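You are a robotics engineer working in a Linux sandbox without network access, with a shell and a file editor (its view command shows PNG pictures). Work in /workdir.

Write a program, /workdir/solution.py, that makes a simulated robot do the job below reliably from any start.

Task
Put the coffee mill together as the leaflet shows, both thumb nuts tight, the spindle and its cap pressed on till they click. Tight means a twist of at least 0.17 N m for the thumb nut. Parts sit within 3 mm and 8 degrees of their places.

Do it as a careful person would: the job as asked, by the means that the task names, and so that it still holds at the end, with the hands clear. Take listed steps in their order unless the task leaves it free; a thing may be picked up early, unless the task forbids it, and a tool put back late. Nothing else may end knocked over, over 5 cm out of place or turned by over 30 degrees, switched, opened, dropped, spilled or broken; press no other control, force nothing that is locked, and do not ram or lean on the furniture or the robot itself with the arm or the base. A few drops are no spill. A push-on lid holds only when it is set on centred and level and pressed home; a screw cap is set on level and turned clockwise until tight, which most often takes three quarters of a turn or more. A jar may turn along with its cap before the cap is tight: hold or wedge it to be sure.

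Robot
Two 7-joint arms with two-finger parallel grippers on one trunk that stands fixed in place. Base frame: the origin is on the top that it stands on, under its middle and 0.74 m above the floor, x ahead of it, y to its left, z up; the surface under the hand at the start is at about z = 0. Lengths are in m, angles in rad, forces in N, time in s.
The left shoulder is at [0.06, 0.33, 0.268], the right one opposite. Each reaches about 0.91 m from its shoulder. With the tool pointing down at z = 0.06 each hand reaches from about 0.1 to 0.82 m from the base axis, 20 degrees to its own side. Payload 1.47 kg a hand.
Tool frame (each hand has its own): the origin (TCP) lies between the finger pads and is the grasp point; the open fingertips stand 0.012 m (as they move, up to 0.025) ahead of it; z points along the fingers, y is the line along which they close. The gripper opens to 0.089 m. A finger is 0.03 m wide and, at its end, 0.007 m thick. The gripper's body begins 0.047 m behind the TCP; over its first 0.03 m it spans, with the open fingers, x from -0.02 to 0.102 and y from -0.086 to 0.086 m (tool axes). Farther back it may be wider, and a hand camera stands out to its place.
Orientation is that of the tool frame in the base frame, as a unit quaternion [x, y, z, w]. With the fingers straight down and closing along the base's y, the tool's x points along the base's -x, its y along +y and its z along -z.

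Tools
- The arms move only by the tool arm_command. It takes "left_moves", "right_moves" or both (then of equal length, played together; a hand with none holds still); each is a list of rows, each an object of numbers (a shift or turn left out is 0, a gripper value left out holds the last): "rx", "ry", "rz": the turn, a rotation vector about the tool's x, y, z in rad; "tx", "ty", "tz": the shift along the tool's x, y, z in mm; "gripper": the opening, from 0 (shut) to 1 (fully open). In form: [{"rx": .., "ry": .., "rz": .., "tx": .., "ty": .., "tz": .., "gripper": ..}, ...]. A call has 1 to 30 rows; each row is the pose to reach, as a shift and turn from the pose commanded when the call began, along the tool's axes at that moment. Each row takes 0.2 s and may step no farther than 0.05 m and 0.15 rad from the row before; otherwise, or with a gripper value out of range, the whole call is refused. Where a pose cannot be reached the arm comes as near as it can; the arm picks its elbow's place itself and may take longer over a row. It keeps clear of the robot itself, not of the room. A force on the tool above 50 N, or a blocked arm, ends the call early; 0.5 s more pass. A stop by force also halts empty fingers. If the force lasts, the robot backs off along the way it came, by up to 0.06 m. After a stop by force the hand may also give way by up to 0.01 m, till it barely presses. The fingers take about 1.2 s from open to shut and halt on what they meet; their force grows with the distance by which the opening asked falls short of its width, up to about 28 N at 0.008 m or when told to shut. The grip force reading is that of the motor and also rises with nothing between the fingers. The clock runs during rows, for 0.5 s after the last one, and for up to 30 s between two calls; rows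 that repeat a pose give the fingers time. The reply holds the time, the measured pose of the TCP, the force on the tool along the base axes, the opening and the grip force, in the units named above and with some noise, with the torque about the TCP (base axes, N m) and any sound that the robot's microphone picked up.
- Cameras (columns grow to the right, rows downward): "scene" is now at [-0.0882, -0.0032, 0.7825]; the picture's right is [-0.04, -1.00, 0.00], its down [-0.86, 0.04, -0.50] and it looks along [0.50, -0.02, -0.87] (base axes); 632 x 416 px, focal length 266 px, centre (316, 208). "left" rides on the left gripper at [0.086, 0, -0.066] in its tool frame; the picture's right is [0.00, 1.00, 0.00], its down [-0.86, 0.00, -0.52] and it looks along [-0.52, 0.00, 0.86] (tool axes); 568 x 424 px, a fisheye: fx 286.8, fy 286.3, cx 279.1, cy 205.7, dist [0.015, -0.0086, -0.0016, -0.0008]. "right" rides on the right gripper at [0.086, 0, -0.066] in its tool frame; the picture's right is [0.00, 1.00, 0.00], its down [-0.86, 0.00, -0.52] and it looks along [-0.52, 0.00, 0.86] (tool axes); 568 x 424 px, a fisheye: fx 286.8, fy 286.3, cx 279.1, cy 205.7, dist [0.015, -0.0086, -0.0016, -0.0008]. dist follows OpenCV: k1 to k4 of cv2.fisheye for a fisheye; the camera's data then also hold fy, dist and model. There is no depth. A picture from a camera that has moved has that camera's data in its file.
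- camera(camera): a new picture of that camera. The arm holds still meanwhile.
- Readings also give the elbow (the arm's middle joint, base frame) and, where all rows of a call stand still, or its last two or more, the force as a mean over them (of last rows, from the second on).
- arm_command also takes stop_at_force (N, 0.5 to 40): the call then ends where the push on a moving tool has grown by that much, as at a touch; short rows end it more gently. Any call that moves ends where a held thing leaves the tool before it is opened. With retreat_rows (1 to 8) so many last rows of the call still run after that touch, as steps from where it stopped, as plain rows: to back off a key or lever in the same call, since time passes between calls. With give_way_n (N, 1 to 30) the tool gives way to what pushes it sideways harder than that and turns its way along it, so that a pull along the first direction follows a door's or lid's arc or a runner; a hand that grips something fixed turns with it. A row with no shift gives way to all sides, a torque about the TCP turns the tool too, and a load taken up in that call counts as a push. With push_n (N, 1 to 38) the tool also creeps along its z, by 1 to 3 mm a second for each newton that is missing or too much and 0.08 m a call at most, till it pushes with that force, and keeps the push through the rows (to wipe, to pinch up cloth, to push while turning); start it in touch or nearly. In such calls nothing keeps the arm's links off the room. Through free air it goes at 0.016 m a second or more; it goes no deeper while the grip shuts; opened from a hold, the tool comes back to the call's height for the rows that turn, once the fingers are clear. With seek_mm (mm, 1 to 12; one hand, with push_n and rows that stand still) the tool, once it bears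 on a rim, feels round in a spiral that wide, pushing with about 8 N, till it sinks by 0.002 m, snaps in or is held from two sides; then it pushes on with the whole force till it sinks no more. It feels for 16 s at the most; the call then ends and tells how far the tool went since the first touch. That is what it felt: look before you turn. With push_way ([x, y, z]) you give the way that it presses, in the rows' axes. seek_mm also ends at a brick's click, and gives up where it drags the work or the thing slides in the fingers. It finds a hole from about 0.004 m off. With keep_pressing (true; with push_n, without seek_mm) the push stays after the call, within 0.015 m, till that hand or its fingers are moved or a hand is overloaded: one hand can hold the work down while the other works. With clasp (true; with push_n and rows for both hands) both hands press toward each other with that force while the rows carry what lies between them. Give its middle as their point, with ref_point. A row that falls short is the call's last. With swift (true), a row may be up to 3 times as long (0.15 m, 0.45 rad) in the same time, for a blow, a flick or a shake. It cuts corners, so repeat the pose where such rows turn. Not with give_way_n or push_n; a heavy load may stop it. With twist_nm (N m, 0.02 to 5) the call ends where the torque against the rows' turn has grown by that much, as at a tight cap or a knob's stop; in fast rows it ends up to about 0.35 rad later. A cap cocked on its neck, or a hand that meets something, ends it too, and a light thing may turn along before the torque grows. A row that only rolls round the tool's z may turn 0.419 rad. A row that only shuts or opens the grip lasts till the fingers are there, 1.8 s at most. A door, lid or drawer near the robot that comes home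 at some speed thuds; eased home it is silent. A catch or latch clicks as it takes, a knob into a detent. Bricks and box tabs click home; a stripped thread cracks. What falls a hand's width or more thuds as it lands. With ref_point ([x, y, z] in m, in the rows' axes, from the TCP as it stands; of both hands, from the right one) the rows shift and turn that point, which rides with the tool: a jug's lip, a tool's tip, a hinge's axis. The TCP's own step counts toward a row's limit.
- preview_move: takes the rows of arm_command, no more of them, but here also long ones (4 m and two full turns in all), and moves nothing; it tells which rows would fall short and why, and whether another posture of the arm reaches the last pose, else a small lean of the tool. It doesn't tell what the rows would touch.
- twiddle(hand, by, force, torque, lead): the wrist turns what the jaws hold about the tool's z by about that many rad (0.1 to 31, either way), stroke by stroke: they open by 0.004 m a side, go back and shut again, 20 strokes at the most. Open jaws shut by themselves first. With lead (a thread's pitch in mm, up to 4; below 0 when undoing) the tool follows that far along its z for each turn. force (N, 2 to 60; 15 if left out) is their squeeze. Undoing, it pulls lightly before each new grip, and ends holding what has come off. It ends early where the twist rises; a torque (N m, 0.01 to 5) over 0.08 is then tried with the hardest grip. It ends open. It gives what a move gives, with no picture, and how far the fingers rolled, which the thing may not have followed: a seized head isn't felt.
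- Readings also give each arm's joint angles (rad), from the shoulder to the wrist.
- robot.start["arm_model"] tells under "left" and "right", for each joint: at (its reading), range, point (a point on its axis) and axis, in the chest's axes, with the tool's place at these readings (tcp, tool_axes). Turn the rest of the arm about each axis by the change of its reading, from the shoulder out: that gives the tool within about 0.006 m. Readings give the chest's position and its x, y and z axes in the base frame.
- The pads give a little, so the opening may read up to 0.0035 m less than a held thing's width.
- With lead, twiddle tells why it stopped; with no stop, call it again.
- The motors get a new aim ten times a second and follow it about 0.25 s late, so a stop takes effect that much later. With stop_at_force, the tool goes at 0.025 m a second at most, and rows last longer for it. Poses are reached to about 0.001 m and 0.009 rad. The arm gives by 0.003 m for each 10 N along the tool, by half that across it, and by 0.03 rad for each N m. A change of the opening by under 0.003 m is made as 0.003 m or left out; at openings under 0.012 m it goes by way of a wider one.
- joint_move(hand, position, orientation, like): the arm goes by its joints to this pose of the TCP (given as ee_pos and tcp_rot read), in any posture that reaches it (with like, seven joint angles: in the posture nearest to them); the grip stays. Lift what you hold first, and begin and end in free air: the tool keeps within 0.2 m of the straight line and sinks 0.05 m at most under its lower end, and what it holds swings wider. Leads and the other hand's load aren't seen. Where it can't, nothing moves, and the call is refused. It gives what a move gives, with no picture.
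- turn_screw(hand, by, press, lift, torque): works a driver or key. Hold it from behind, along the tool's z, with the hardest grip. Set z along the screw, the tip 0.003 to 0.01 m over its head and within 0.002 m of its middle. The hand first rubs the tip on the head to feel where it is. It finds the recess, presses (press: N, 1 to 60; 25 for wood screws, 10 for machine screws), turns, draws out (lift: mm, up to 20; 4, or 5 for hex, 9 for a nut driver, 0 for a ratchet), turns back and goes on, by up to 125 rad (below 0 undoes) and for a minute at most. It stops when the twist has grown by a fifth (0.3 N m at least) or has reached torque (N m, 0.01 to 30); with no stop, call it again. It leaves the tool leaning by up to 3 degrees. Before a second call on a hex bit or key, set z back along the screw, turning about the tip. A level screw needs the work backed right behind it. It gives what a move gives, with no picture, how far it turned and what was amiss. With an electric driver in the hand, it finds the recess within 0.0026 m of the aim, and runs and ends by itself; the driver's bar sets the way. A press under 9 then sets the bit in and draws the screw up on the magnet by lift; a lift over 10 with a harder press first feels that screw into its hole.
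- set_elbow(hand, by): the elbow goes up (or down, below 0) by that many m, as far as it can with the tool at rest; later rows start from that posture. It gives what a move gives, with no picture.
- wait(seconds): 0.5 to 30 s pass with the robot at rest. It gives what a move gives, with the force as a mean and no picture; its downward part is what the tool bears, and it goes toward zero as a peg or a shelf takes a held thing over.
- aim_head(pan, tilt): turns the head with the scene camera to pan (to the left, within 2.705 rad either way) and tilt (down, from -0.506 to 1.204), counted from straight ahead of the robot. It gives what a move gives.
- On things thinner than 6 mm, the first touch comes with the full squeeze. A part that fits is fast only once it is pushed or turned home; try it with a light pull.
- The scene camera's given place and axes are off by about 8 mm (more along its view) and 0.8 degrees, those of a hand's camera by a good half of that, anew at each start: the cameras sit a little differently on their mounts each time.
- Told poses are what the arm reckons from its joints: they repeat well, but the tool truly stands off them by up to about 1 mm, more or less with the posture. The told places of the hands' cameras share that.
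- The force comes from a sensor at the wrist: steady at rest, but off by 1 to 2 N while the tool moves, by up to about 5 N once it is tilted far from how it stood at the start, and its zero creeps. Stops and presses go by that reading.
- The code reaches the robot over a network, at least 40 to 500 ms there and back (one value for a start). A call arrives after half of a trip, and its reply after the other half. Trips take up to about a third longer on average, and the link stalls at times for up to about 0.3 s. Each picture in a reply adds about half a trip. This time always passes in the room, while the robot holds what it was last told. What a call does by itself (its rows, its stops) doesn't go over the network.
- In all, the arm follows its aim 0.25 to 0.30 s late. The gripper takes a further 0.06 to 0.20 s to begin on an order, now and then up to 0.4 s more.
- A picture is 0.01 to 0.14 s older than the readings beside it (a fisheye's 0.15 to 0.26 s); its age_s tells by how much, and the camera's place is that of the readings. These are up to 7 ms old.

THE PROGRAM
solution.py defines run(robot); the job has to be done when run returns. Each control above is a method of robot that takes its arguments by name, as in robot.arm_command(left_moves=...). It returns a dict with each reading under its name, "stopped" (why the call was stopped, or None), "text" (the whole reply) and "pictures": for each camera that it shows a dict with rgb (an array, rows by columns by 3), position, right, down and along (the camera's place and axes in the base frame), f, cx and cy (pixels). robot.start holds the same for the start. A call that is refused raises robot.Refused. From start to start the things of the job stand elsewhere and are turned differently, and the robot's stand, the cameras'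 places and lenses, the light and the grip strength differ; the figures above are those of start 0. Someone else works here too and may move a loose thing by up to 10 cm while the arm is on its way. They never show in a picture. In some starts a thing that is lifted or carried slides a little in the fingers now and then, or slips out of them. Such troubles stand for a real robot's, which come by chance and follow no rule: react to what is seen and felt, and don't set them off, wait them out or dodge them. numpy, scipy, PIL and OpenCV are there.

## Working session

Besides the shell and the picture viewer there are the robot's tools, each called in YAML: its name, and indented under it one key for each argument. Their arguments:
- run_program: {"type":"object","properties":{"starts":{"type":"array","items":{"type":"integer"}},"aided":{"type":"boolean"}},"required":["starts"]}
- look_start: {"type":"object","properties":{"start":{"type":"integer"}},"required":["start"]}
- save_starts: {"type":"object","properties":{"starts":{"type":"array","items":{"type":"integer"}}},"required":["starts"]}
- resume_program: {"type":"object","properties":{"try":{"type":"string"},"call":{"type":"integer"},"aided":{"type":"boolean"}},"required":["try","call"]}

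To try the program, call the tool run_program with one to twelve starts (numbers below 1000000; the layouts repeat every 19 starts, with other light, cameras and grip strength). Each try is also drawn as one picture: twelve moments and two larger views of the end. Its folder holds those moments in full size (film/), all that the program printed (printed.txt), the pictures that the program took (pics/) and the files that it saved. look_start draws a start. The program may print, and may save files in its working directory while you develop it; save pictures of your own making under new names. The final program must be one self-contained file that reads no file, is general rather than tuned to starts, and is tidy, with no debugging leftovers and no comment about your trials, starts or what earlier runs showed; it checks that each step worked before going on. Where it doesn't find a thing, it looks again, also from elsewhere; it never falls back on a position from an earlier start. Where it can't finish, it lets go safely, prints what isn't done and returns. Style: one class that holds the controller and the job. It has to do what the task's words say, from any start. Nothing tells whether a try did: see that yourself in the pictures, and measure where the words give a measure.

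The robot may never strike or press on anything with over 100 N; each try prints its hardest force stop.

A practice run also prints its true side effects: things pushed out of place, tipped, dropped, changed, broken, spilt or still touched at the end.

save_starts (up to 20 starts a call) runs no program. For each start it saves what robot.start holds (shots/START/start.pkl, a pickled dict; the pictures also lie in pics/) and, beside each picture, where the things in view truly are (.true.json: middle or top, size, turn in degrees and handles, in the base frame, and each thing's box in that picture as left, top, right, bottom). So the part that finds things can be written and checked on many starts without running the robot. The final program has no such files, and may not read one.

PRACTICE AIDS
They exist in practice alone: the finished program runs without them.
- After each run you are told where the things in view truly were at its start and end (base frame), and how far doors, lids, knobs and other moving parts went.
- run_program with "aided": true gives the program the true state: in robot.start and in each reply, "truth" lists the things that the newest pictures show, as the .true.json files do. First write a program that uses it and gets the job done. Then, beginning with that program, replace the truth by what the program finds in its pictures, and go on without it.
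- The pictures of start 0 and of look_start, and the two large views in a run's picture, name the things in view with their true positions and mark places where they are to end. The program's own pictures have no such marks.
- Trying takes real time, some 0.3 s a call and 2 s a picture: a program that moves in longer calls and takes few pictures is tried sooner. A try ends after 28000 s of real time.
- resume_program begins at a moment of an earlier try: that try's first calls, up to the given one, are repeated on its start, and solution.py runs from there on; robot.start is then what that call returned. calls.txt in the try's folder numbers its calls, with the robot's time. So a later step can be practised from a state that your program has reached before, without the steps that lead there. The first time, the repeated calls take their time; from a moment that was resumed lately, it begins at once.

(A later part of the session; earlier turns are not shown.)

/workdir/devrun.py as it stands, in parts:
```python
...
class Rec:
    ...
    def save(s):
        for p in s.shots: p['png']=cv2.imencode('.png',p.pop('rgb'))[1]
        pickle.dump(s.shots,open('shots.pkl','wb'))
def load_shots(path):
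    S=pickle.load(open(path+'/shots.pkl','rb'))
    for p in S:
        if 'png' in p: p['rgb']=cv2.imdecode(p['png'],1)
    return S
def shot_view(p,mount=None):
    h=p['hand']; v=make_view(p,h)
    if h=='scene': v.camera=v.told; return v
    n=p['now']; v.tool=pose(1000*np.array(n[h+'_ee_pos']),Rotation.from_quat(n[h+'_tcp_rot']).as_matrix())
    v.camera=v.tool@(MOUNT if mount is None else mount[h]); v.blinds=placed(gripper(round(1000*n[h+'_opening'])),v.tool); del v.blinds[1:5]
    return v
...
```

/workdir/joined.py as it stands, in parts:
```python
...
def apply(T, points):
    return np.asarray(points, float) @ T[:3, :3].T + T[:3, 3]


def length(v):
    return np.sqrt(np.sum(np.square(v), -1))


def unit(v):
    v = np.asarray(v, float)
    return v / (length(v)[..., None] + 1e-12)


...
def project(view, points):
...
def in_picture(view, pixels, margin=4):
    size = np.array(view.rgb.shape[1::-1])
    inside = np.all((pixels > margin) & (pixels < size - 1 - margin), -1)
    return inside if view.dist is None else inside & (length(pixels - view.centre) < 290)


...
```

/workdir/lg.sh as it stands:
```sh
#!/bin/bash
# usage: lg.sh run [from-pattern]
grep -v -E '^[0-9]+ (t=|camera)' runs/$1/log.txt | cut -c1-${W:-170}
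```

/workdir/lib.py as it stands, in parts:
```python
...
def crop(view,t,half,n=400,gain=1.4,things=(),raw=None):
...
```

```bash
cd /workdir && for s in 7 8 13 14; do echo == $s; W=150 ./lg.sh 018_start$s | uniq -c | cut -c5- | grep -v -E 'grasp off|  case |TRUE hold.*[0-9] $|located|in hand|seated|twiddled|checkpoint|File|~~|room' | head -70; done
```

```text
== 7
  1   opening -0.06 6.4 13.12
  1   opening -0.5 7.9 13.25
  1   known [('crank', 0.86, 9), ('nut', 1.03, 44), ('drawer', 0.81, 7)] missing []
  1   inspected [('drawer', 0.81, 7), ('drawer', 0.65, 3), ('drawer', 0.81, 7)]
  1 drawer | drawer True left 9 16 0 2.8
  1   in [-0.   -0.3  -0.24] [-0.4 -0.1 -0.5]
  1   pushed 2.0 [-0.9  0.5  0.1]
  1 spindle | spindle True left 0 64 0 0.4
  1   left 11.8 [ 0.   0.7 -1.1]
  1   sought [1.69 1.07 1.66] False
  1   pressed True [-6.9  6.7 18. ]
  1 cone | cone True left 14 15 10 2.0
  1   left -0.1 [-0.7  0.7  0.4]
  1 ring | ring True left 14 14.8 10 2.5
  1   left 0.6 [-0.7  0.4  0.1]
  1 spring | spring True left 0 7 0 0.9
  1     TRUE hold spring [ 3.53 -0.47 -2.25] tilt 10 0.1 SLID
  1   left 71.5 [-0.2  0.4 -0.2]
  1   sought [-3.87  0.11  3.06] False
  1 washer | washer True left 9 -3 0 2.2
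  1   left 51.4 [-0.4  0.7  0.5]
  1   sought [0.04 0.92 0.78] False
  1 hopper | hopper True left 0 35 0 0.7
  1   left 0.5 [-0.2 -0.2  0.2]
  1 bridge | bridge True left 0 -3 0 1.6
  1   left 0.3 [-0.9  0.2  0.4]
  1 first nut | nut True right 0 1 0 1.1
  1   left -0.1 [ 0.4 -0.3  0.2]
  1   inspected [('nut', 0.92, 44), ('nut', 0.52, 8), ('nut', 0.92, 44)]
  1 second nut | nut True right 9 2.5 10 1.8
  1   left 8.3 [ 0.5 -1.  -0.1]
  1   sought [-0.73  2.08  0.73] False
  1 collar | collar True left 0 2.6000000000000014 0 1.1
  1   left 40.3 [-0.4  0.1  0.8]
  1   sought [-1.91 -0.46  0.17] False
  1   inspected [('crank', 0.86, 12), ('crank', 0.87, 12), ('crank', 0.42, 176)]
  1 crank | crank True right 0 2.8000000000000007 0 1.4
  1   left -0.3 [ 0.7 -0.4  0.4]
  1 cap | cap True right 0 4 0 1.0
  1   left 9.2 [-0.2  0.3 -0.4]
  1   sought [-0.98  0.33 -1.05] False
  1   pressed True [-3.6 -4.2 10.1]
  1 grip | grip True right 0 19 0 0.9
  1   left 13.2 [-0.1  0.1 -0.2]
  1   sought [-0.93  3.09  8.47] False
== 8
  1   opening -0.62 7.4 13.31
  1   opening -0.12 2.5 13.4
  1   known [('collar', 1.03, 24), ('hopper', 0.92, 12)] missing []
  1 drawer | drawer False right -14 8 0 2.2
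  1   TROUBLE no way for the arm 159.6
  1 drawer | drawer False left -35 8 0 3.0
  1   inspected [('drawer', 0.85, 0), ('drawer', 0.85, 0), ('drawer', 0.85, 0)]
  1 drawer | drawer True right 0 16 0 2.7
  1   in [-0.7   0.43 -0.18] [-0.2  0.4 -0.7]
  1   pushed 1.3 [0.4 0.2 0.2]
  1 spindle | spindle True left 0 64 0 0.5
  1   left 1.3 [ 0.2 -0.1  0.7]
  1   pressed True [-2.3  4.9 18.6]
  1 cone | cone True left 14 15 10 2.0
  1   TROUBLE no way for the arm 355.4
  1 cone | cone True right -35 15 0 3.0
  1   left -0.1 [ 0.  -0.6  1.2]
  1 ring | ring True left 14 14.8 10 2.8
  1   left 9.5 [ 0.3 -0.2 -1.6]
  1   sought [-0.73  1.19 -0.53] False
  1 spring | spring True left 0 7 0 1.4
  1   left 72.3 [ 0.3  0.1 -0.3]
  1   sought [ 2.21 -1.44  0.72] False
  1 washer | washer True right 9 -3 0 2.1
  1   TROUBLE no way for the arm 525.2
  1 washer | washer True left 25 -3 -10 2.9
  1   left 51.9 [0.2 0.5 0.5]
  1   sought [-1.06 -0.59  1.58] False
  1   inspected [('hopper', 0.91, 11), ('hopper', 0.75, 7), ('hopper', 0.91, 11)]
  1 hopper | hopper True left 35 30 0 2.5
  1   left 10.7 [ 0.2  0.9 -1.3]
  1   sought [-1.45 -0.72  0.21] False
  1 bridge | bridge True right 0 -3 0 1.4
  1   left 0.1 [ 0.1 -0.4  0.4]
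  1 first nut | nut True left 0 2.5 0 1.2
  1   left 0.4 [0.2 0.9 0.4]
  1 second nut | nut True left -14 4 -10 2.2
  1   left 7.0 [-1.  -0.5 -0.1]
  1   sought [ 0.16 -0.58  0.23] False
  1   inspected [('collar', 0.94, 26), ('collar', 0.77, 15), ('collar', 0.94, 27)]
  1 collar | collar True right 9 5.600000000000001 0 1.5
  1   left 0.2 [ 0.7 -0.8  0.5]
  1 crank | crank True left 0 2.8000000000000007 0 2.3
 10 REFUSED joint_move it found no way there; nothing moved
  1   TROUBLE no way for the arm 1310.3
  1 crank | crank True right 25 4.800000000000001 -10 3.2
  1   left 21.5 [ 0.3  0.2 -0.6]
  1   sought [-1.67  0.04  1.05] False
  1 cap | cap True left 0 4 0 1.3
  1   left 8.7 [ 0.  -0.1 -0.3]
  1   sought [-0.44  0.21  0.65] True
  1   pressed True [ 0.1 -0.2  0.7]
  1 grip | grip True left -14 19 0 1.9
  1   TROUBLE no way for the arm 1407.8
  1 grip | grip True right 19 19 0 2.0
  1   left 12.7 [ 0.3 -0.2  0.2]
  1   sought [3.89 4.78 7.16] False
== 13
  1   opening -0.46 4.9 11.33
  1   opening -0.16 9.7 11.2
  1   known [('hopper', 0.75, 8), ('cone', 0.71, 0)] missing []
  1 drawer | grip False right 0 19 0 1.4
  1 drawer | drawer True left 0 16 0 0.7
  1   in [55.35 -0.   -0.91] [0.2 0.3 0.7]
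  1   in [46.39 -0.76 -1.08] [ 0.6 -0.3  0. ]
  1   TROUBLE the drawer would not go in 187.0
  1   inspected [('drawer', 0.77, 0), ('drawer', 0.77, 0), ('drawer', 0.77, 0)]
  1 drawer | drawer True left 0 16 0 0.8
  1   in [54.62 -0.23 -0.89] [0.1 0.2 0.5]
  1   in [55.73  0.09 -0.91] [-0.1  0.5  0.6]
  1   TROUBLE the drawer would not go in 261.2
  1   inspected [('drawer', 0.76, 0), ('drawer', 0.76, 0), ('drawer', 0.76, 0)]
  1 drawer | drawer True left 0 16 0 0.7
  1   in [0.47 1.09 1.69] [ 0.2  0.9 -0.2]
  1   pushed 1.0 [-0.3  0.3 -0.1]
  1 spindle | spindle True left 0 64 0 0.4
  1   left 11.2 [-0.2  0.3 -0.6]
  1   sought [-1.58  2.83  0.55] False
  1   pressed True [ 2.9 -9.2 10.8]
  1   inspected [('cone', 0.75, 0), ('cone', 0.78, 0), ('cone', 0.53, 14)]
  1 cone | cone True left 14 15 10 2.0
  1   left 0.0 [-0.5  0.6  0.4]
  1 ring | ring True left 14 14.8 10 2.4
  1   left 11.4 [-0.4  0.3 -1.6]
  1   sought [-1.72  0.24 -0.91] False
  1 spring | spring True left 0 7 0 0.7
  1   left 73.3 [-0.1 -0.4 -0.1]
  1   sought [ 0.92 -2.96  1.75] False
  1 washer | washer True right 0 -3 0 1.4
  1   left 53.6 [-0.3 -0.7  0.8]
  1   sought [ -0.17   1.38 -52.01] False
  1   TROUBLE the washer slipped out of the fingers 623.6
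  2   look round no place to look from
  1   known [('hopper', 0.75, 8), ('grip', 0.0, 0)] missing ['washer']
  1   scan no place to look from
  1   known [('hopper', 0.75, 8), ('grip', 0.0, 0)] missing ['washer']
  1   TROUBLE the washer was not found 745.4
  2   look round no place to look from
  1   known [('hopper', 0.75, 8), ('grip', 0.0, 0)] missing ['washer']
  1   scan no place to look from
  1   known [('hopper', 0.75, 8), ('grip', 0.0, 0)] missing ['washer']
  1   TROUBLE the washer was not found 868.4
  2   look round no place to look from
  1   known [('hopper', 0.75, 8), ('grip', 0.0, 0)] missing ['washer']
  1   scan no place to look from
  1   known [('hopper', 0.75, 8), ('grip', 0.0, 0)] missing ['washer']
  1   TROUBLE the washer was not found 992.5
  2   look round no place to look from
  1   known [('hopper', 0.75, 8), ('grip', 0.0, 0)] missing ['washer']
  1   scan no place to look from
  1   known [('hopper', 0.75, 8), ('grip', 0.0, 0)] missing ['washer']
  1   TROUBLE the washer was not found 1117.2
  2   look round no place to look from
  1   known [('hopper', 0.75, 8), ('grip', 0.0, 0)] missing ['washer']
  1   scan no place to look from
  1   known [('hopper', 0.75, 8), ('grip', 0.0, 0)] missing ['washer']
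  1   TROUBLE the washer was not found 1241.3
  2   look round no place to look from
  1   known [('hopper', 0.75, 8), ('grip', 0.0, 0)] missing ['washer']
  1   scan no place to look from
  1   known [('hopper', 0.75, 8), ('grip', 0.0, 0)] missing ['washer']
  1   TROUBLE the washer was not found 1364.4
  1 Traceback (most recent call last):
  1     m.do_step(name)
  1     self.insist(lambda: self.advance(name), lambda: name in self.built)
  1     work()
  1     self.insist(lambda: self.advance(name), lambda: name in self.built)
  1     part = self.fetch(name)
== 14
  1   opening -0.49 6.5 13.01
  1   opening -0.05 7.6 12.78
  1   known [('collar', 0.97, 0), ('ring', 0.86, 15), ('drawer', 0.79, 10)] missing []
  1   inspected [('drawer', 0.78, 10), ('drawer', 0.79, 10), ('drawer', 0.78, 10)]
  1 drawer | hopper False left 9 14 0 1.1
  1 drawer | washer False right 9 -1.5 -10 2.7
  1   inspected [('hopper', 0.9, 0), ('hopper', 0.89, 0), ('hopper', 0.89, 0)]
  1 drawer | hopper False left 9 14 0 1.2
  1   inspected [('hopper', 0.9, 0), ('hopper', 0.9, 0), ('hopper', 0.89, 0)]
  1 drawer | hopper False left 9 14 0 1.1
  1   inspected [('hopper', 0.89, 0), ('hopper', 0.9, 0), ('hopper', 0.89, 0)]
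  1 drawer | hopper False left 9 14 0 1.2
  1   inspected [('hopper', 0.89, 0), ('hopper', 0.89, 0), ('hopper', 0.88, 0)]
  1 drawer | hopper False left 9 14 0 1.1
  1   inspected [('hopper', 0.89, 0), ('hopper', 0.9, 0), ('hopper', 0.89, 0)]
  1 drawer | hopper False left 9 14 0 1.1
  1   inspected [('hopper', 0.91, 0), ('hopper', 0.91, 0), ('hopper', 0.9, 0)]
  1 drawer | hopper False left 9 14 0 1.2
  1   inspected [('hopper', 0.9, 0), ('hopper', 0.9, 0), ('hopper', 0.89, 0)]
  1 drawer | hopper False left 9 14 0 1.2
  1   inspected [('hopper', 0.89, 0), ('hopper', 0.89, 0), ('hopper', 0.88, 0)]
  1 drawer | hopper False left 9 14 0 1.2
  1   inspected [('hopper', 0.88, 0), ('hopper', 0.88, 0), ('hopper', 0.88, 0)]
  1 Traceback (most recent call last):
  1     m.do_step(name)
  1     self.insist(lambda: self.advance(name), lambda: name in self.built)
  1     raise Trouble("too many tries")
  1 lib.Trouble: too many tries
  1 
```

```bash
cd /workdir && grep -A40 'checkpoint washer' runs/018_start13/log.txt | cut -c1-420 | head -40; echo; grep -A22 'checkpoint spindle' runs/018_start13/log.txt | cut -c1-420 | tail -3;  grep -A32 'checkpoint spindle' runs/018_start13/log.txt | cut -c1-520 | tail -12
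```

```text
--- checkpoint washer after call 299 t 572.3
washer | washer True right 0 -3 0 1.4
300 t=574.6 arm_command right {'rows': 1, 'last': {'gripper': 0.43}} p [309.9, -325.0, 460.0] F [-0.1, -0.9, -0.2] M [0.13, -0.03, 0.01] o 36.4 g 0.0 
301 t=575.6 arm_command left {'rows': 1, 'last': {'tx': 0.05, 'ty': 0.03, 'tz': -12.8}} p [313.5, -67.7, 219.9] F [-0.2, -0.2, -0.4] M [0.0, -0.02, 0.01] o 23.1 g 0.1 
302 t=577.5 joint_move left {} p [309.9, 325.2, 460.5] F [-0.5, -0.2, -0.4] M [0.0, -0.04, 0.02] o 23.1 g 0.0 
303 t=580.9 joint_move right {} p [282.8, 204.1, 92.4] F [-0.2, -0.8, 0.0] M [0.15, -0.03, 0.03] o 36.4 g 0.1 
305 camera right shot 60
  located washer [-0.25  0.72 -0.  ] 0.9 0.98
306 t=583.6 arm_command right {'rows': 1, 'last': {'tx': 0.89, 'ty': -0.08, 'tz': 24.97}} p [283.5, 205.0, 68.3] F [-0.4, -0.7, -0.1] M [0.1, -0.07, 0.01] o 36.4 g 0.1 
307 t=585.8 arm_command right {'stop_at_force': 6, 'rows': 7, 'last': {'tx': -0.31, 'ty': 0.4, 'tz': 30.27}} p [283.4, 204.0, 37.7] F [-0.2, -0.7, 0.0] M [0.1, -0.04, 0.02] o 36.4 g 0.0 
308 t=587.4 arm_command right {'rows': 1, 'last': {'gripper': 0.0}} p [283.4, 203.9, 37.8] F [-0.1, -0.7, 0.4] M [0.09, -0.03, 0.01] o 23.4 g 28.4 
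  grasp off [-0.35  0.45  0.23] opening 23.4 23.6
310 camera right shot 61
    TRUE hold washer [-0.74 -0.39 -0.2 ] tilt 0 0.4 
311 t=590.6 arm_command right {'rows': 4, 'last': {'tx': 0.28, 'ty': 0.21, 'tz': -55.0}} p [283.3, 203.8, 92.1] F [-0.5, -0.8, -0.5] M [0.12, -0.09, 0.01] o 23.4 g 27.4 
312 t=594.3 joint_move right {} p [309.0, -325.2, 460.3] F [0.1, -0.6, 0.1] M [0.09, 0.0, 0.01] o 23.4 g 27.7 
313 t=596.1 joint_move right {} p [315.3, -64.5, 219.4] F [0.2, -0.5, -0.3] M [0.07, 0.02, 0.01] o 23.4 g 27.7 
314 t=597.1 arm_command right {'rows': 1, 'last': {'tx': 0.07, 'ty': 0.47, 'tz': 9.6}} p [315.5, -63.7, 209.9] F [-0.4, -0.5, -0.4] M [0.05, -0.05, 0.01] o 23.4 g 27.7 
316 camera right shot 62
    TRUE hold washer [-0.07 -0.48 -0.1 ] tilt 0 0.1 
  in hand [-0.52 -0.47 -0.19 -0.17 -0.  ] [-5.51 -0.19 -5.55  6.43 -0.  ] [0.89 0.92]
  case [ 1.07  0.42 -0.13] 0.45
317 t=600.5 arm_command right {'rows': 2, 'last': {'tx': -0.07, 'ty': 0.38, 'tz': 7.91}} p [316.0, -63.4, 202.5] F [-0.2, -0.8, 0.2] M [0.11, -0.03, 0.02] o 23.4 g 27.6 
318 t=601.6 arm_command right {'rows': 2, 'last': {'tx': 0.06, 'ty': -0.25, 'tz': 7.51}} p [315.9, -63.3, 195.4] F [-0.1, -0.7, 0.1] M [0.09, -0.03, 0.01] o 23.4 g 27.6 
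319 t=603.0 arm_command right {'stop_at_force': 4.0, 'rows': 18, 'last': {'tx': 0.02, 'ty': -0.29, 'tz': 58.81, 'rz': -0.01}} p [315.7, -63.9, 193.2] F [-0.3, -0.7, 0.8] M [0.1, -0.05, 0.01] o 23.4 g 28.0 stopped in row 3 (right hand): the force on the tool changed by as much as was asked; the commanded pose now lies on the row's line, as far along as the tool got
  left 53.6 [-0.3 -0.7  0.8]
320 t=620.4 arm_command right {'push_n': 8, 'push_way': [0.0018825158093317572, -0.0006761852747652859, 0.9999979994518499], 'seek_mm': 4, 'rows': 4, 'last': {}} p [316.7, -62.5, 191.6] F [-0.2, -1.1, 8.3] M [0.07, -0.05, 0.02] o 23.4 g 27.7 the right tool went since the first touch: [-0.0003, 0.0002, -0.0015]
  sought [ -0.17   1.38 -52.01] False
321 t=623.6 arm_command right {'push_n': 8, 'push_way': [0.001227953337773165, -0.0025479031796791732, 0.9999960001519945], 'seek_mm': 4, 'rows': 4, 'last': {}} p [316.5, -63.2, 185.3] F [0.2, -0.1, 0.8] M [0.1, -0.09, 0.01] o 11.2 g 28.5 the right tool went since the first touch: [0.0, -0.0008, -0.0064] stopped in row 4 (right hand): the held thing left the tool; the commanded pose is now the measured one
  TROUBLE the washer slipped out of the fingers 623.6
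322 t=625.0 arm_command right {'rows': 3, 'last': {'tx': -0.03, 'ty': -0.08, 'tz': -44.7}} p [316.1, -63.4, 229.4] F [-0.2, -0.9, -0.7] M [0.14, -0.03, 0.01] o 11.2 g 27.7 
  look round no place to look from
323 t=626.8 arm_command right {'rows': 1, 'last': {'tz': -0.6}} p [316.5, -63.5, 230.3] F [-0.2, -0.9, -0.6] M [0.14, -0.04, 0.01] o 11.2 g 27.9 
  look round no place to look from
324 t=629.4 joint_move right {} p [310.1, -325.3, 459.7] F [0.0, -0.5, -0.8] M [0.08, 0.0, 0.02] o 11.2 g 28.4 
325 t=634.5 joint_move left {} p [95.8, 162.2, 222.2] F [-0.1, -0.3, -0.5] M [0.0, -0.01, 0.01] o 23.1 g 0.0 
327 camera left shot 63
328 t=642.9 joint_move left {} p [393.8, 197.9, 222.9] F [-0.1, -0.4, -0.5] M [0.02, 0.03, 0.01] o 23.1 g 0.1 
330 camera left shot 64
331 t=651.3 joint_move left {} p [475.1, 384.5, 223.0] F [-0.5, -0.1, -0.5] M [0.0, -0.06, -0.01] o 23.1 g 0.2 

  in hand [-0.43 -0.19  0.05 -0.05 -0.  ] [-4.78 -0.1  -4.85 -3.17  0.  ] [0.67 0.74]
  case [ 0.12 -1.47 -0.45] 0.43
212 t=373.7 arm_command left {'rows': 2, 'last': {'tx': 1.17, 'ty': -0.82, 'tz': 8.55, 'rz': 0.01}} p [315.6, -64.4, 171.4] F [-0.2, 0.2, -0.5] M [-0.04, 0.0, 0.01] o 8.0 g 27.9 
  case [ 0.12 -1.47 -0.45] 0.43
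212 t=373.7 arm_command left {'rows': 2, 'last': {'tx': 1.17, 'ty': -0.82, 'tz': 8.55, 'rz': 0.01}} p [315.6, -64.4, 171.4] F [-0.2, 0.2, -0.5] M [-0.04, 0.0, 0.01] o 8.0 g 27.9 
213 t=375.1 arm_command left {'rows': 2, 'last': {'tx': 0.13, 'ty': -0.25, 'tz': 7.25, 'ry': -0.01}} p [315.9, -64.4, 163.4] F [0.1, 0.2, -0.6] M [-0.04, 0.04, 0.01] o 8.0 g 27.7 
214 t=376.5 arm_command left {'stop_at_force': 4.0, 'rows': 5, 'last': {'tx': 0.38, 'ty': -0.08, 'tz': 17.25}} p [315.9, -65.0, 160.4] F [-0.2, 0.3, -0.6] M [-0.06, 0.0, 0.01] o 8.0 g 27.5 stopped in row 3 (left hand): the force on the tool changed by as much as was asked; the commanded pose now lies on the row's line, as far along as the tool got
  left 11.2 [-0.2  0.3 -0.6]
215 t=394.5 arm_command left {'push_n': 8, 'push_way': [0.006357929200245752, 0.00525524774310524, 0.9999659789750067], 'seek_mm': 4, 'rows': 4, 'last': {}} p [314.5, -61.7, 148.6] F [1.1, -3.9, 8.8] M [-0.33, -0.1, 0.0] o 8.0 g 28.0 the left tool went since the first touch: [-0.0012, 0.0037, -0.0016]
  sought [-1.58  2.83  0.55] False
216 t=396.5 arm_command left {'push_n': 10, 'push_way': [-0.0010339389975991403, 0.025976467388424074, 0.9996620199408233], 'rows': 4, 'last': {}} p [314.9, -61.2, 148.5] F [0.6, -3.5, 10.7] M [-0.33, -0.11, 0.0] o 8.0 g 28.3 
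217 t=398.1 arm_command left {'push_n': 14, 'push_way': [-0.0010339389975991403, 0.025976467388424074, 0.9996620199408233], 'rows': 4, 'last': {}} p [315.4, -63.7, 147.3] F [2.9, -9.2, 10.8] M [0.08, 0.13, -0.02] o 8.0 g 27.9 heard: snap
  pressed True [ 2.9 -9.2 10.8]
218 t=399.7 arm_command left {'rows': 1, 'last': {'gripper': 0.19}} p [315.4, -63.9, 147.3] F [-0.5, 0.1, -0.2] M [-0.03, -0.05, 0.01] o 16.8 g 0.0 
219 t=400.9 arm_command left {'rows': 2, 'last': {'tx': -0.1, 'ty': -0.27, 'tz': -25.0}} p [314.7, -57.0, 163.0] F [4.7, -2.6, -2.6] M [-0.19, -0.11, 0.04] o 17.5 g 2.7 
```

```bash
cd /workdir && grep -A45 'checkpoint drawer' runs/018_start6/log.txt | cut -c1-330 | tail -32; grep -B8 -A3 'cone slipped' runs/018_start5/log.txt | cut -c1-420
```

```text
  located drawer [ 0.09 -0.02 -0.07] 0.92 0.81
84 t=161.2 arm_command right {'rows': 1, 'last': {'tx': -2.4, 'ty': 0.38, 'tz': 24.9}} p [213.1, 186.9, 71.5] F [-1.1, -0.1, -0.3] M [0.03, -0.16, 0.0] o 69.9 g 0.0 
85 t=163.3 arm_command right {'stop_at_force': 6, 'rows': 7, 'last': {'tx': -2.0, 'ty': 0.69, 'tz': 30.65}} p [214.0, 186.8, 40.5] F [-0.6, 0.3, 0.0] M [-0.04, -0.07, 0.0] o 69.9 g 0.0 
86 t=165.3 arm_command right {'rows': 1, 'last': {'gripper': 0.0}} p [214.0, 186.8, 39.9] F [-0.6, 0.0, -0.2] M [0.01, -0.09, 0.02] o 56.4 g 26.6 
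  grasp off [ 0.04 -0.21  0.9 ] opening 56.4 56.3
88 camera right shot 23
    TRUE hold drawer [ 0.01 -0.24  0.34] tilt 6 5.2 
89 t=168.1 arm_command right {'rows': 4, 'last': {'tx': 4.86, 'ty': -1.02, 'tz': -54.78}} p [213.7, 185.9, 94.7] F [-0.8, 0.2, -1.0] M [-0.02, -0.13, 0.0] o 56.4 g 27.7 
90 t=169.2 arm_command right {'rows': 2, 'last': {'tx': 4.0, 'ty': -0.84, 'tz': -45.12}} p [214.1, 186.3, 140.5] F [-0.7, -0.3, -0.8] M [0.05, -0.1, 0.01] o 56.4 g 27.4 
91 t=171.2 joint_move right {} p [154.6, 6.8, 140.0] F [-0.8, 0.0, -0.7] M [-0.01, -0.1, 0.01] o 56.4 g 27.6 
92 t=172.6 arm_command right {'rows': 2, 'last': {'tx': 0.32, 'ty': -0.46, 'tz': 46.23}} p [155.0, 7.7, 94.4] F [-0.6, 0.0, -0.5] M [0.0, -0.08, 0.02] o 56.4 g 27.1 
94 camera right shot 24
    TRUE hold drawer [ 0.52 -0.62  0.08] tilt 0 0.3 
  in hand [-0.51 -0.06  0.16  0.57  0.  ] [ 0.73 -0.22  0.85 -0.46 -0.  ] [0.83 0.84]
  case [1.2  0.22 0.03] 0.57
95 t=178.4 arm_command right {'stop_at_force': 6, 'rows': 5, 'last': {'tx': 0.34, 'ty': 1.53, 'tz': 42.79, 'ry': 0.01}} p [155.5, 6.1, 50.3] F [-1.0, -0.2, -0.8] M [0.04, -0.13, 0.02] o 56.4 g 27.4 
96 t=180.3 arm_command right {'stop_at_force': 5, 'rows': 14, 'last': {'tx': 54.88, 'ty': -0.4, 'tz': -0.04}} p [160.2, 7.6, 51.6] F [-1.3, 0.1, -0.8] M [0.02, -0.12, 0.01] o 56.4 g 27.0 stopped in row 4 (right hand): the force on the tool changed by as much as was asked; the commanded pose now lies on the row's line, as far alo
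  in [-50.02  -0.8   -0.99] [-1.3  0.1 -0.8]
97 t=181.4 arm_command right {'rows': 1, 'last': {'tx': -4.97, 'ty': 0.78, 'tz': -0.07}} p [155.7, 6.0, 51.8] F [-0.5, 0.1, -0.7] M [0.0, -0.07, 0.01] o 56.4 g 27.4 
98 t=182.7 arm_command right {'rows': 2, 'last': {'tx': -0.07, 'ty': -0.09, 'tz': -41.81}} p [155.5, 5.2, 93.5] F [-0.7, -0.1, -0.8] M [0.02, -0.08, 0.0] o 56.4 g 27.2 
100 camera right shot 25
    TRUE hold drawer [ 1.   -0.15 -0.45] tilt 1 0.2 
  in hand [-0.06  0.03 -0.01 -0.04  0.  ] [ 1.21 -0.17  0.72 -1.1  -0.  ] [0.83 0.84]
  case [-0.03  0.41  0.18] 0.61
101 t=187.8 arm_command right {'stop_at_force': 6, 'rows': 5, 'last': {'tx': 0.09, 'ty': -0.37, 'tz': 42.08, 'rz': -0.01}} p [155.7, 5.8, 51.7] F [-0.7, -0.5, -0.7] M [0.06, -0.1, 0.01] o 56.4 g 27.4 
102 t=189.8 arm_command right {'stop_at_force': 5, 'rows': 14, 'last': {'tx': 55.2, 'ty': -0.05, 'tz': 1.24}} p [160.7, 7.4, 50.8] F [-1.1, 0.0, -1.0] M [0.01, -0.13, 0.01] o 56.4 g 27.0 stopped in row 4 (right hand): the force on the tool changed by as much as was asked; the commanded pose now lies on the row's line, as far alo
  in [-50.06  -0.95  -0.15] [-1.1  0.  -1. ]
103 t=190.8 arm_command right {'rows': 1, 'last': {'tx': -4.94, 'ty': 0.95, 'tz': -0.38}} p [155.5, 5.8, 51.9] F [-0.4, 0.0, -0.7] M [0.01, -0.05, 0.02] o 56.4 g 27.1 
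104 t=192.2 arm_command right {'rows': 2, 'last': {'tx': 0.91, 'tz': -41.71}} p [155.9, 5.7, 93.7] F [-0.4, 0.0, -0.7] M [0.01, -0.05, 0.02] o 56.4 g 27.4 
  TROUBLE the drawer would not go in 192.2
105 t=194.5 arm_command right {'rows': 7, 'last': {'tx': 0.56, 'ty': -0.24, 'tz': -136.3}} p [156.2, 4.9, 229.1] F [-0.5, 0.1, -0.8] M [-0.01, -0.07, 0.02] o 56.4 g 27.4 
106 t=197.5 joint_move right {} p [340.0, -440.5, 100.3] F [-0.5, 0.0, -0.9] M [0.01, -0.06, 0.02] o 56.4 g 27.2 
187 t=349.8 arm_command left {'stop_at_force': 6, 'rows': 7, 'last': {'tx': 7.05, 'ty': -0.28, 'tz': 29.43, 'rx': 0.01, 'ry': 0.01}} p [438.0, 91.3, 44.6] F [-0.6, 0.5, 0.4] M [-0.08, -0.12, -0.03] o 31.6 g 0.0 
188 t=351.6 arm_command left {'rows': 1, 'last': {'gripper': 0.0}} p [438.0, 91.1, 44.7] F [-0.4, 0.1, 0.2] M [-0.05, -0.06, -0.03] o 18.8 g 27.9 
  grasp off [0.1  0.03 0.22] opening 18.8 18.4
190 camera left shot 39
    TRUE hold cone [ 0.51  0.55 -0.33] tilt 0 0.4 
191 t=355.2 arm_command left {'rows': 4, 'last': {'tx': -12.96, 'ty': 0.07, 'tz': -53.45}} p [438.1, 91.3, 99.9] F [-0.5, 0.4, -0.4] M [-0.08, -0.1, -0.03] o 18.8 g 27.6 
192 t=357.0 arm_command left {'rows': 4, 'last': {'tx': -27.99, 'ty': 0.23, 'tz': -116.79}} p [437.5, 91.0, 219.5] F [-0.5, 0.5, -0.5] M [-0.07, -0.11, -0.02] o 18.3 g 27.9 
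193 t=358.4 joint_move left {} p [432.5, 70.7, 221.1] F [-1.5, -1.7, 0.1] M [0.12, -0.14, -0.08] o 0.0 g 23.0 heard: thud stopped (left hand): the held thing left the tool; the commanded pose is now the measured one
  TROUBLE the cone slipped out of the fingers 358.4
194 t=359.5 arm_command left {'rows': 1, 'last': {'tx': -1.99, 'ty': -0.01, 'tz': -8.68}} p [433.4, 73.9, 229.5] F [-0.4, 0.6, 0.1] M [-0.09, -0.08, -0.01] o 0.0 g 22.1 
195 t=361.6 joint_move left {} p [448.0, 36.5, 200.1] F [-0.7, 0.7, -0.3] M [-0.1, -0.11, 0.0] o 0.0 g 22.8 
197 camera left shot 40
--
215 t=404.1 arm_command left {'stop_at_force': 6, 'rows': 7, 'last': {'tx': 7.35, 'ty': -0.09, 'tz': 29.36, 'ry': 0.01, 'rz': -0.01}} p [433.6, 85.9, 44.7] F [-0.7, 0.3, 0.0] M [-0.05, -0.12, -0.03] o 31.9 g 0.0 
216 t=405.8 arm_command left {'rows': 1, 'last': {'gripper': 0.0}} p [433.6, 85.8, 45.0] F [-0.6, 0.2, 0.3] M [-0.02, -0.1, -0.03] o 18.3 g 28.6 
  grasp off [-0.02  0.25 -0.06] opening 18.3 18.4
218 camera left shot 46
    TRUE hold cone [ 0.09 -0.48 -0.14] tilt 0 0.1 
219 t=409.6 arm_command left {'rows': 4, 'last': {'tx': -13.24, 'ty': -0.05, 'tz': -53.38}} p [433.4, 85.6, 99.6] F [-0.5, 0.5, -0.4] M [-0.08, -0.1, -0.03] o 18.3 g 27.7 
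220 t=411.4 arm_command left {'rows': 4, 'last': {'tx': -28.64, 'ty': -0.08, 'tz': -116.95}} p [433.2, 85.8, 219.9] F [-0.5, 0.3, -0.5] M [-0.04, -0.08, -0.03] o 18.3 g 28.0 
221 t=413.2 joint_move left {} p [418.1, 32.8, 220.5] F [-2.4, -2.0, -0.4] M [0.21, -0.24, -0.09] o 0.0 g 23.2 heard: thud stopped (left hand): the held thing left the tool; the commanded pose is now the measured one
  TROUBLE the cone slipped out of the fingers 413.2
222 t=414.4 arm_command left {'rows': 1, 'last': {'tx': -2.27, 'ty': 0.01, 'tz': -9.22}} p [420.2, 35.5, 230.1] F [-0.4, 0.4, 0.2] M [-0.07, -0.1, -0.04] o 0.0 g 23.2 
223 t=416.2 joint_move left {} p [430.5, -2.6, 199.3] F [-0.8, 0.6, -0.1] M [-0.09, -0.15, 0.01] o 0.0 g 22.5 
225 camera left shot 47
```

```bash
cd /workdir && grep -A6 '^219 ' runs/018_start13/log.txt | cut -c1-520; sed -n 215,222p runs/018_start13/calls.txt | cut -c1-300; grep -h 'went since' runs/01[78]*/log.txt | sed -E 's/.*seek_mm.*p (\[[^]]*\]).*F (\[[^]]*\]).*first touch: (.*)/\1 \2 \3/' | cut -c1-150; grep -h -o -E '(stopped|out of reach|heard)[^;]*' runs/01[78]*/log.txt | sed -E 's/[0-9.]+/N/g; s/left|right/H/g' | sort | uniq -c | sort -rn | head -30
```

```text
219 t=400.9 arm_command left {'rows': 2, 'last': {'tx': -0.1, 'ty': -0.27, 'tz': -25.0}} p [314.7, -57.0, 163.0] F [4.7, -2.6, -2.6] M [-0.19, -0.11, 0.04] o 17.5 g 2.7 
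221 camera left shot 44
  seated [-0.06 -0.17  0.86 -0.  ] 0.46 119
--- checkpoint cone after call 221 t 402.1
222 t=403.7 arm_command left {'rows': 2, 'last': {'tx': -0.32, 'ty': -0.65, 'tz': -56.7}} p [312.7, -56.2, 219.4] F [-0.4, 0.2, -0.1] M [-0.05, -0.05, 0.01] o 16.8 g 0.1 heard: pop
223 t=406.5 joint_move left {} p [443.7, 85.8, 220.0] F [-0.3, 0.1, -0.1] M [-0.04, -0.03, 0.0] o 16.8 g 0.0 
224 t=408.1 arm_command left {'rows': 4, 'last': {'tx': 7.93, 'ty': -0.34, 'tz': 105.29}} p [444.4, 84.5, 114.1] F [0.1, -0.1, 0.0] M [-0.02, 0.01, 0.02] o 16.8 g 0.0 
215 394.5 s arm_command
216 396.5 s arm_command
217 398.1 s arm_command
218 399.7 s arm_command
219 400.9 s arm_command
220 402.1 s wait
221 402.4 s camera
222 403.7 s arm_command
[269.2, -30.0, 96.0] [-0.5, 0.5, 1.1] [0.0007, 0.0005, -0.0091] stopped in row 4 (left hand): it sank and bears again, or is held from two sides; the 
[288.4, -52.9, 119.8] [-0.6, 0.2, 1.7] [-0.0006, -0.0072, -0.008] stopped in row 4 (left hand): it sank and bears again, or is held from two sides; th
[284.9, -33.0, 129.8] [-4.9, 2.2, 12.1] [-0.0003, 0.0007, -0.0008]
[283.7, -31.8, 154.6] [-0.5, -0.2, 1.6] [-0.0004, -0.001, -0.0389] stopped in row 4 (right hand): it sank and bears again, or is held from two sides; 
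[283.8, -32.3, 190.0] [-0.8, -0.2, 1.4] [-0.0004, -0.0003, -0.0008] heard: snap stopped in row 4 (right hand): it sank and bears again, or is held fro
[324.2, 16.1, 109.5] [0.2, -0.1, 0.0] [0.0006, 0.0008, -0.0002] stopped in row 4 (left hand): it sank and bears again, or is held from two sides; the 
[341.5, 16.2, 128.3] [-0.1, 0.2, 0.1] [0.0012, 0.002, -0.0743] stopped in row 4 (left hand): it sank and bears again, or is held from two sides; the c
[340.2, 14.0, 139.9] [-0.1, -0.1, 1.1] [0.0, -0.0018, -0.0516] stopped in row 4 (right hand): it sank and bears again, or is held from two sides; the 
[340.6, 14.7, 156.4] [-0.4, -0.6, 0.4] [-0.0032, 0.0008, -0.0403] stopped in row 4 (right hand): it sank and bears again, or is held from two sides; t
[341.3, 97.0, 188.8] [-0.7, -11.8, 5.1] [0.0002, 0.0064, -0.0035] heard: pop
[314.5, -61.7, 148.6] [1.1, -3.9, 8.8] [-0.0012, 0.0037, -0.0016]
[317.8, -79.7, 95.9] [-0.4, 0.6, 0.5] [-0.0008, 0.002, -0.0099] stopped in row 4 (left hand): it sank and bears again, or is held from two sides; the 
[314.3, -67.6, 126.2] [0.7, 4.3, 6.5] [-0.001, -0.0018, -0.0015]
[316.7, -62.5, 191.6] [-0.2, -1.1, 8.3] [-0.0003, 0.0002, -0.0015]
[316.5, -63.2, 185.3] [0.2, -0.1, 0.8] [0.0, -0.0008, -0.0064] stopped in row 4 (right hand): the held thing left the tool; the commanded pose is now 
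[340.5, -71.0, 94.7] [5.3, 1.7, 10.6] [-0.0014, 0.0005, -0.0003]
[342.9, -88.2, 127.8] [-0.8, 0.8, 0.6] [-0.0015, 0.0009, -0.0003] stopped in row 4 (left hand): it sank and bears again, or is held from two sides; th
[342.8, -87.9, 139.0] [-0.5, 1.1, 1.2] [-0.0006, 0.0012, -0.0514] stopped in row 4 (left hand): it sank and bears again, or is held from two sides; th
[341.6, -88.4, 145.9] [1.5, -6.9, 8.1] [-0.0009, 0.0008, -0.0008]
[299.1, -93.0, 160.9] [-0.5, 0.1, 0.2] [-0.0002, -0.0003, -0.0002] stopped in row 4 (right hand): it sank and bears again, or is held from two sides; 
[325.0, 64.2, 147.6] [-1.3, 0.4, 5.6] [0.0005, -0.0008, -0.0025]
[320.7, 68.8, 127.6] [-0.2, 0.5, 1.1] [-0.0024, 0.0032, -0.0748] stopped in row 4 (left hand): it sank and bears again, or is held from two sides; the
[324.2, 61.5, 138.8] [-0.3, 0.4, 1.1] [-0.0005, 0.0004, -0.052] stopped in row 4 (left hand): it sank and bears again, or is held from two sides; the 
[351.2, 28.1, 161.6] [10.5, 7.1, 2.3] [-0.0003, -0.0016, -0.0015]
[322.6, 64.9, 157.1] [-0.6, 0.3, 1.0] [-0.0011, 0.0028, -0.0406] stopped in row 4 (left hand): it sank and bears again, or is held from two sides; the
[321.3, 64.6, 190.0] [-0.3, 0.4, 0.5] [-0.0005, -0.0018, -0.0078] stopped in row 4 (right hand): it sank and bears again, or is held from two sides; t
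[348.8, -7.8, 188.6] [0.7, -1.2, 6.4] [-0.0037, -0.0022, -0.0031] heard: pop
[200.9, 74.2, 95.7] [0.5, 0.6, 0.3] [0.0002, -0.0006, 0.0002] stopped in row 4 (left hand): it sank and bears again, or is held from two sides; the co
[186.0, 68.1, 127.3] [-1.0, 0.0, 0.8] [0.0012, 0.0003, -0.0003] stopped in row 4 (left hand): it sank and bears again, or is held from two sides; the 
[187.1, 65.0, 140.6] [0.1, 0.5, 1.0] [-0.0006, 0.0025, -0.0527] stopped in row 4 (left hand): it sank and bears again, or is held from two sides; the 
[184.1, 55.1, 119.7] [-0.3, -0.3, 7.9] [-0.0001, 0.0016, -0.0006]
[168.1, 111.7, 164.8] [0.6, -0.1, 0.2] [-0.0003, 0.0001, -0.0005] stopped in row 4 (left hand): it sank and bears again, or is held from two sides; th
[184.8, 67.7, 178.1] [0.4, 1.6, 0.3] [0.0003, -0.0017, -0.0002] stopped in row 4 (right hand): it sank and bears again, or is held from two sides; the
[184.9, 67.9, 189.0] [0.1, -0.2, 0.7] [-0.0003, 0.0016, -0.009] heard: snap stopped in row 4 (left hand): it sank and bears again, or is held from two
[159.2, 147.6, 187.5] [-3.5, 4.5, 8.4] [0.0039, 0.0003, -0.002] heard: pop
    107 stopped in row N (H hand): the force on the tool changed by as much as was asked
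     20 stopped in row N (H hand): it sank and bears again, or is held from two sides
     15 stopped: the twist at the wrist rose to the torque asked for
      9 out of reach, approached as far as the arm can: row N (row N: the arm would meet the other arm
      8 heard: snap
      4 heard: pop
      2 heard: thud stopped (H hand): the held thing H the tool
      2 heard: snap stopped in row N (H hand): it sank and bears again, or is held from two sides
      1 stopped: it turns too hard, or the strokes slip, at about N N m
      1 stopped"]:
      1 stopped in row N (H hand): the held thing H the tool
```

```bash
cd /workdir && cat > t_x.py <<'E'
from devrun import *
import sys
ims=[]
for run in ('018_start6','018_start13','018_start5'):
    S=load_shots('runs/'+run); st=pickle.load(open(f'runs/{run}/state_drawer.pkl','rb')); C=st['case']
    t=apply(C,[0,-52,30]); sc=[]
    for i,p in enumerate(S):
        if p['hand']=='scene' or p['tag']!='survey': continue
        v=shot_view(p,st['mount']); e=v.camera[:3,3]
        if in_picture(v,project(v,t),60): sc.append((unit(e-t)@-C[:3,1]/length(e-t),i))
    i=max(sc)[1]; v=shot_view(S[i],st['mount'])
    ims+= [crop(v,t,55,600,2.5),crop(v,t,55,600,2.5,[(SHAPES['case'],C)])]
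save('v/a.png',ims[0::2]+ims[1::2],3)
E
python t_x.py; grep -h -E '^  in \[|pushed' runs/01[78]*/log.txt | head -40
```

```text
  in [-49.9    0.24  -0.99] [-0.9  0.2 -0.4]
  in [-0.19  0.35  0.03] [-0.4  0.3 -2.1]
  pushed 0.5 [-0.8  0.4  0. ]
  in [-0.86 -0.22 -0.25] [ 0.8  0.3 -3. ]
  pushed 0.1 [0.5 0.4 0.1]
  in [55.35 -0.   -0.91] [0.2 0.3 0.7]
  in [46.39 -0.76 -1.08] [ 0.6 -0.3  0. ]
  in [54.62 -0.23 -0.89] [0.1 0.2 0.5]
  in [55.73  0.09 -0.91] [-0.1  0.5  0.6]
  in [0.47 1.09 1.69] [ 0.2  0.9 -0.2]
  pushed 1.0 [-0.3  0.3 -0.1]
  in [-46.23  -0.49  -0.37] [ 0.   1.2 -0.3]
  in [-45.74   0.02  -1.13] [-0.2  1.3 -0.4]
  in [-50.33   0.7   -0.27] [-0.6  0.9 -0.9]
  in [0.11 0.18 0.4 ] [-0.4 -0.1 -0.6]
  pushed -0.3 [-0.7 -0.1 -0.2]
  in [-50.02  -0.8   -0.99] [-1.3  0.1 -0.8]
  in [-50.06  -0.95  -0.15] [-1.1  0.  -1. ]
  in [-49.86   0.38  -0.88] [-1.3 -0.6 -1. ]
  in [-50.49  -0.37  -0.52] [-1.6 -0.2 -0.9]
  in [-44.23  -0.66  -0.51] [-2.1 -0.5 -0.4]
  in [-0.   -0.3  -0.24] [-0.4 -0.1 -0.5]
  pushed 2.0 [-0.9  0.5  0.1]
  in [-0.7   0.43 -0.18] [-0.2  0.4 -0.7]
  pushed 1.3 [0.4 0.2 0.2]
```

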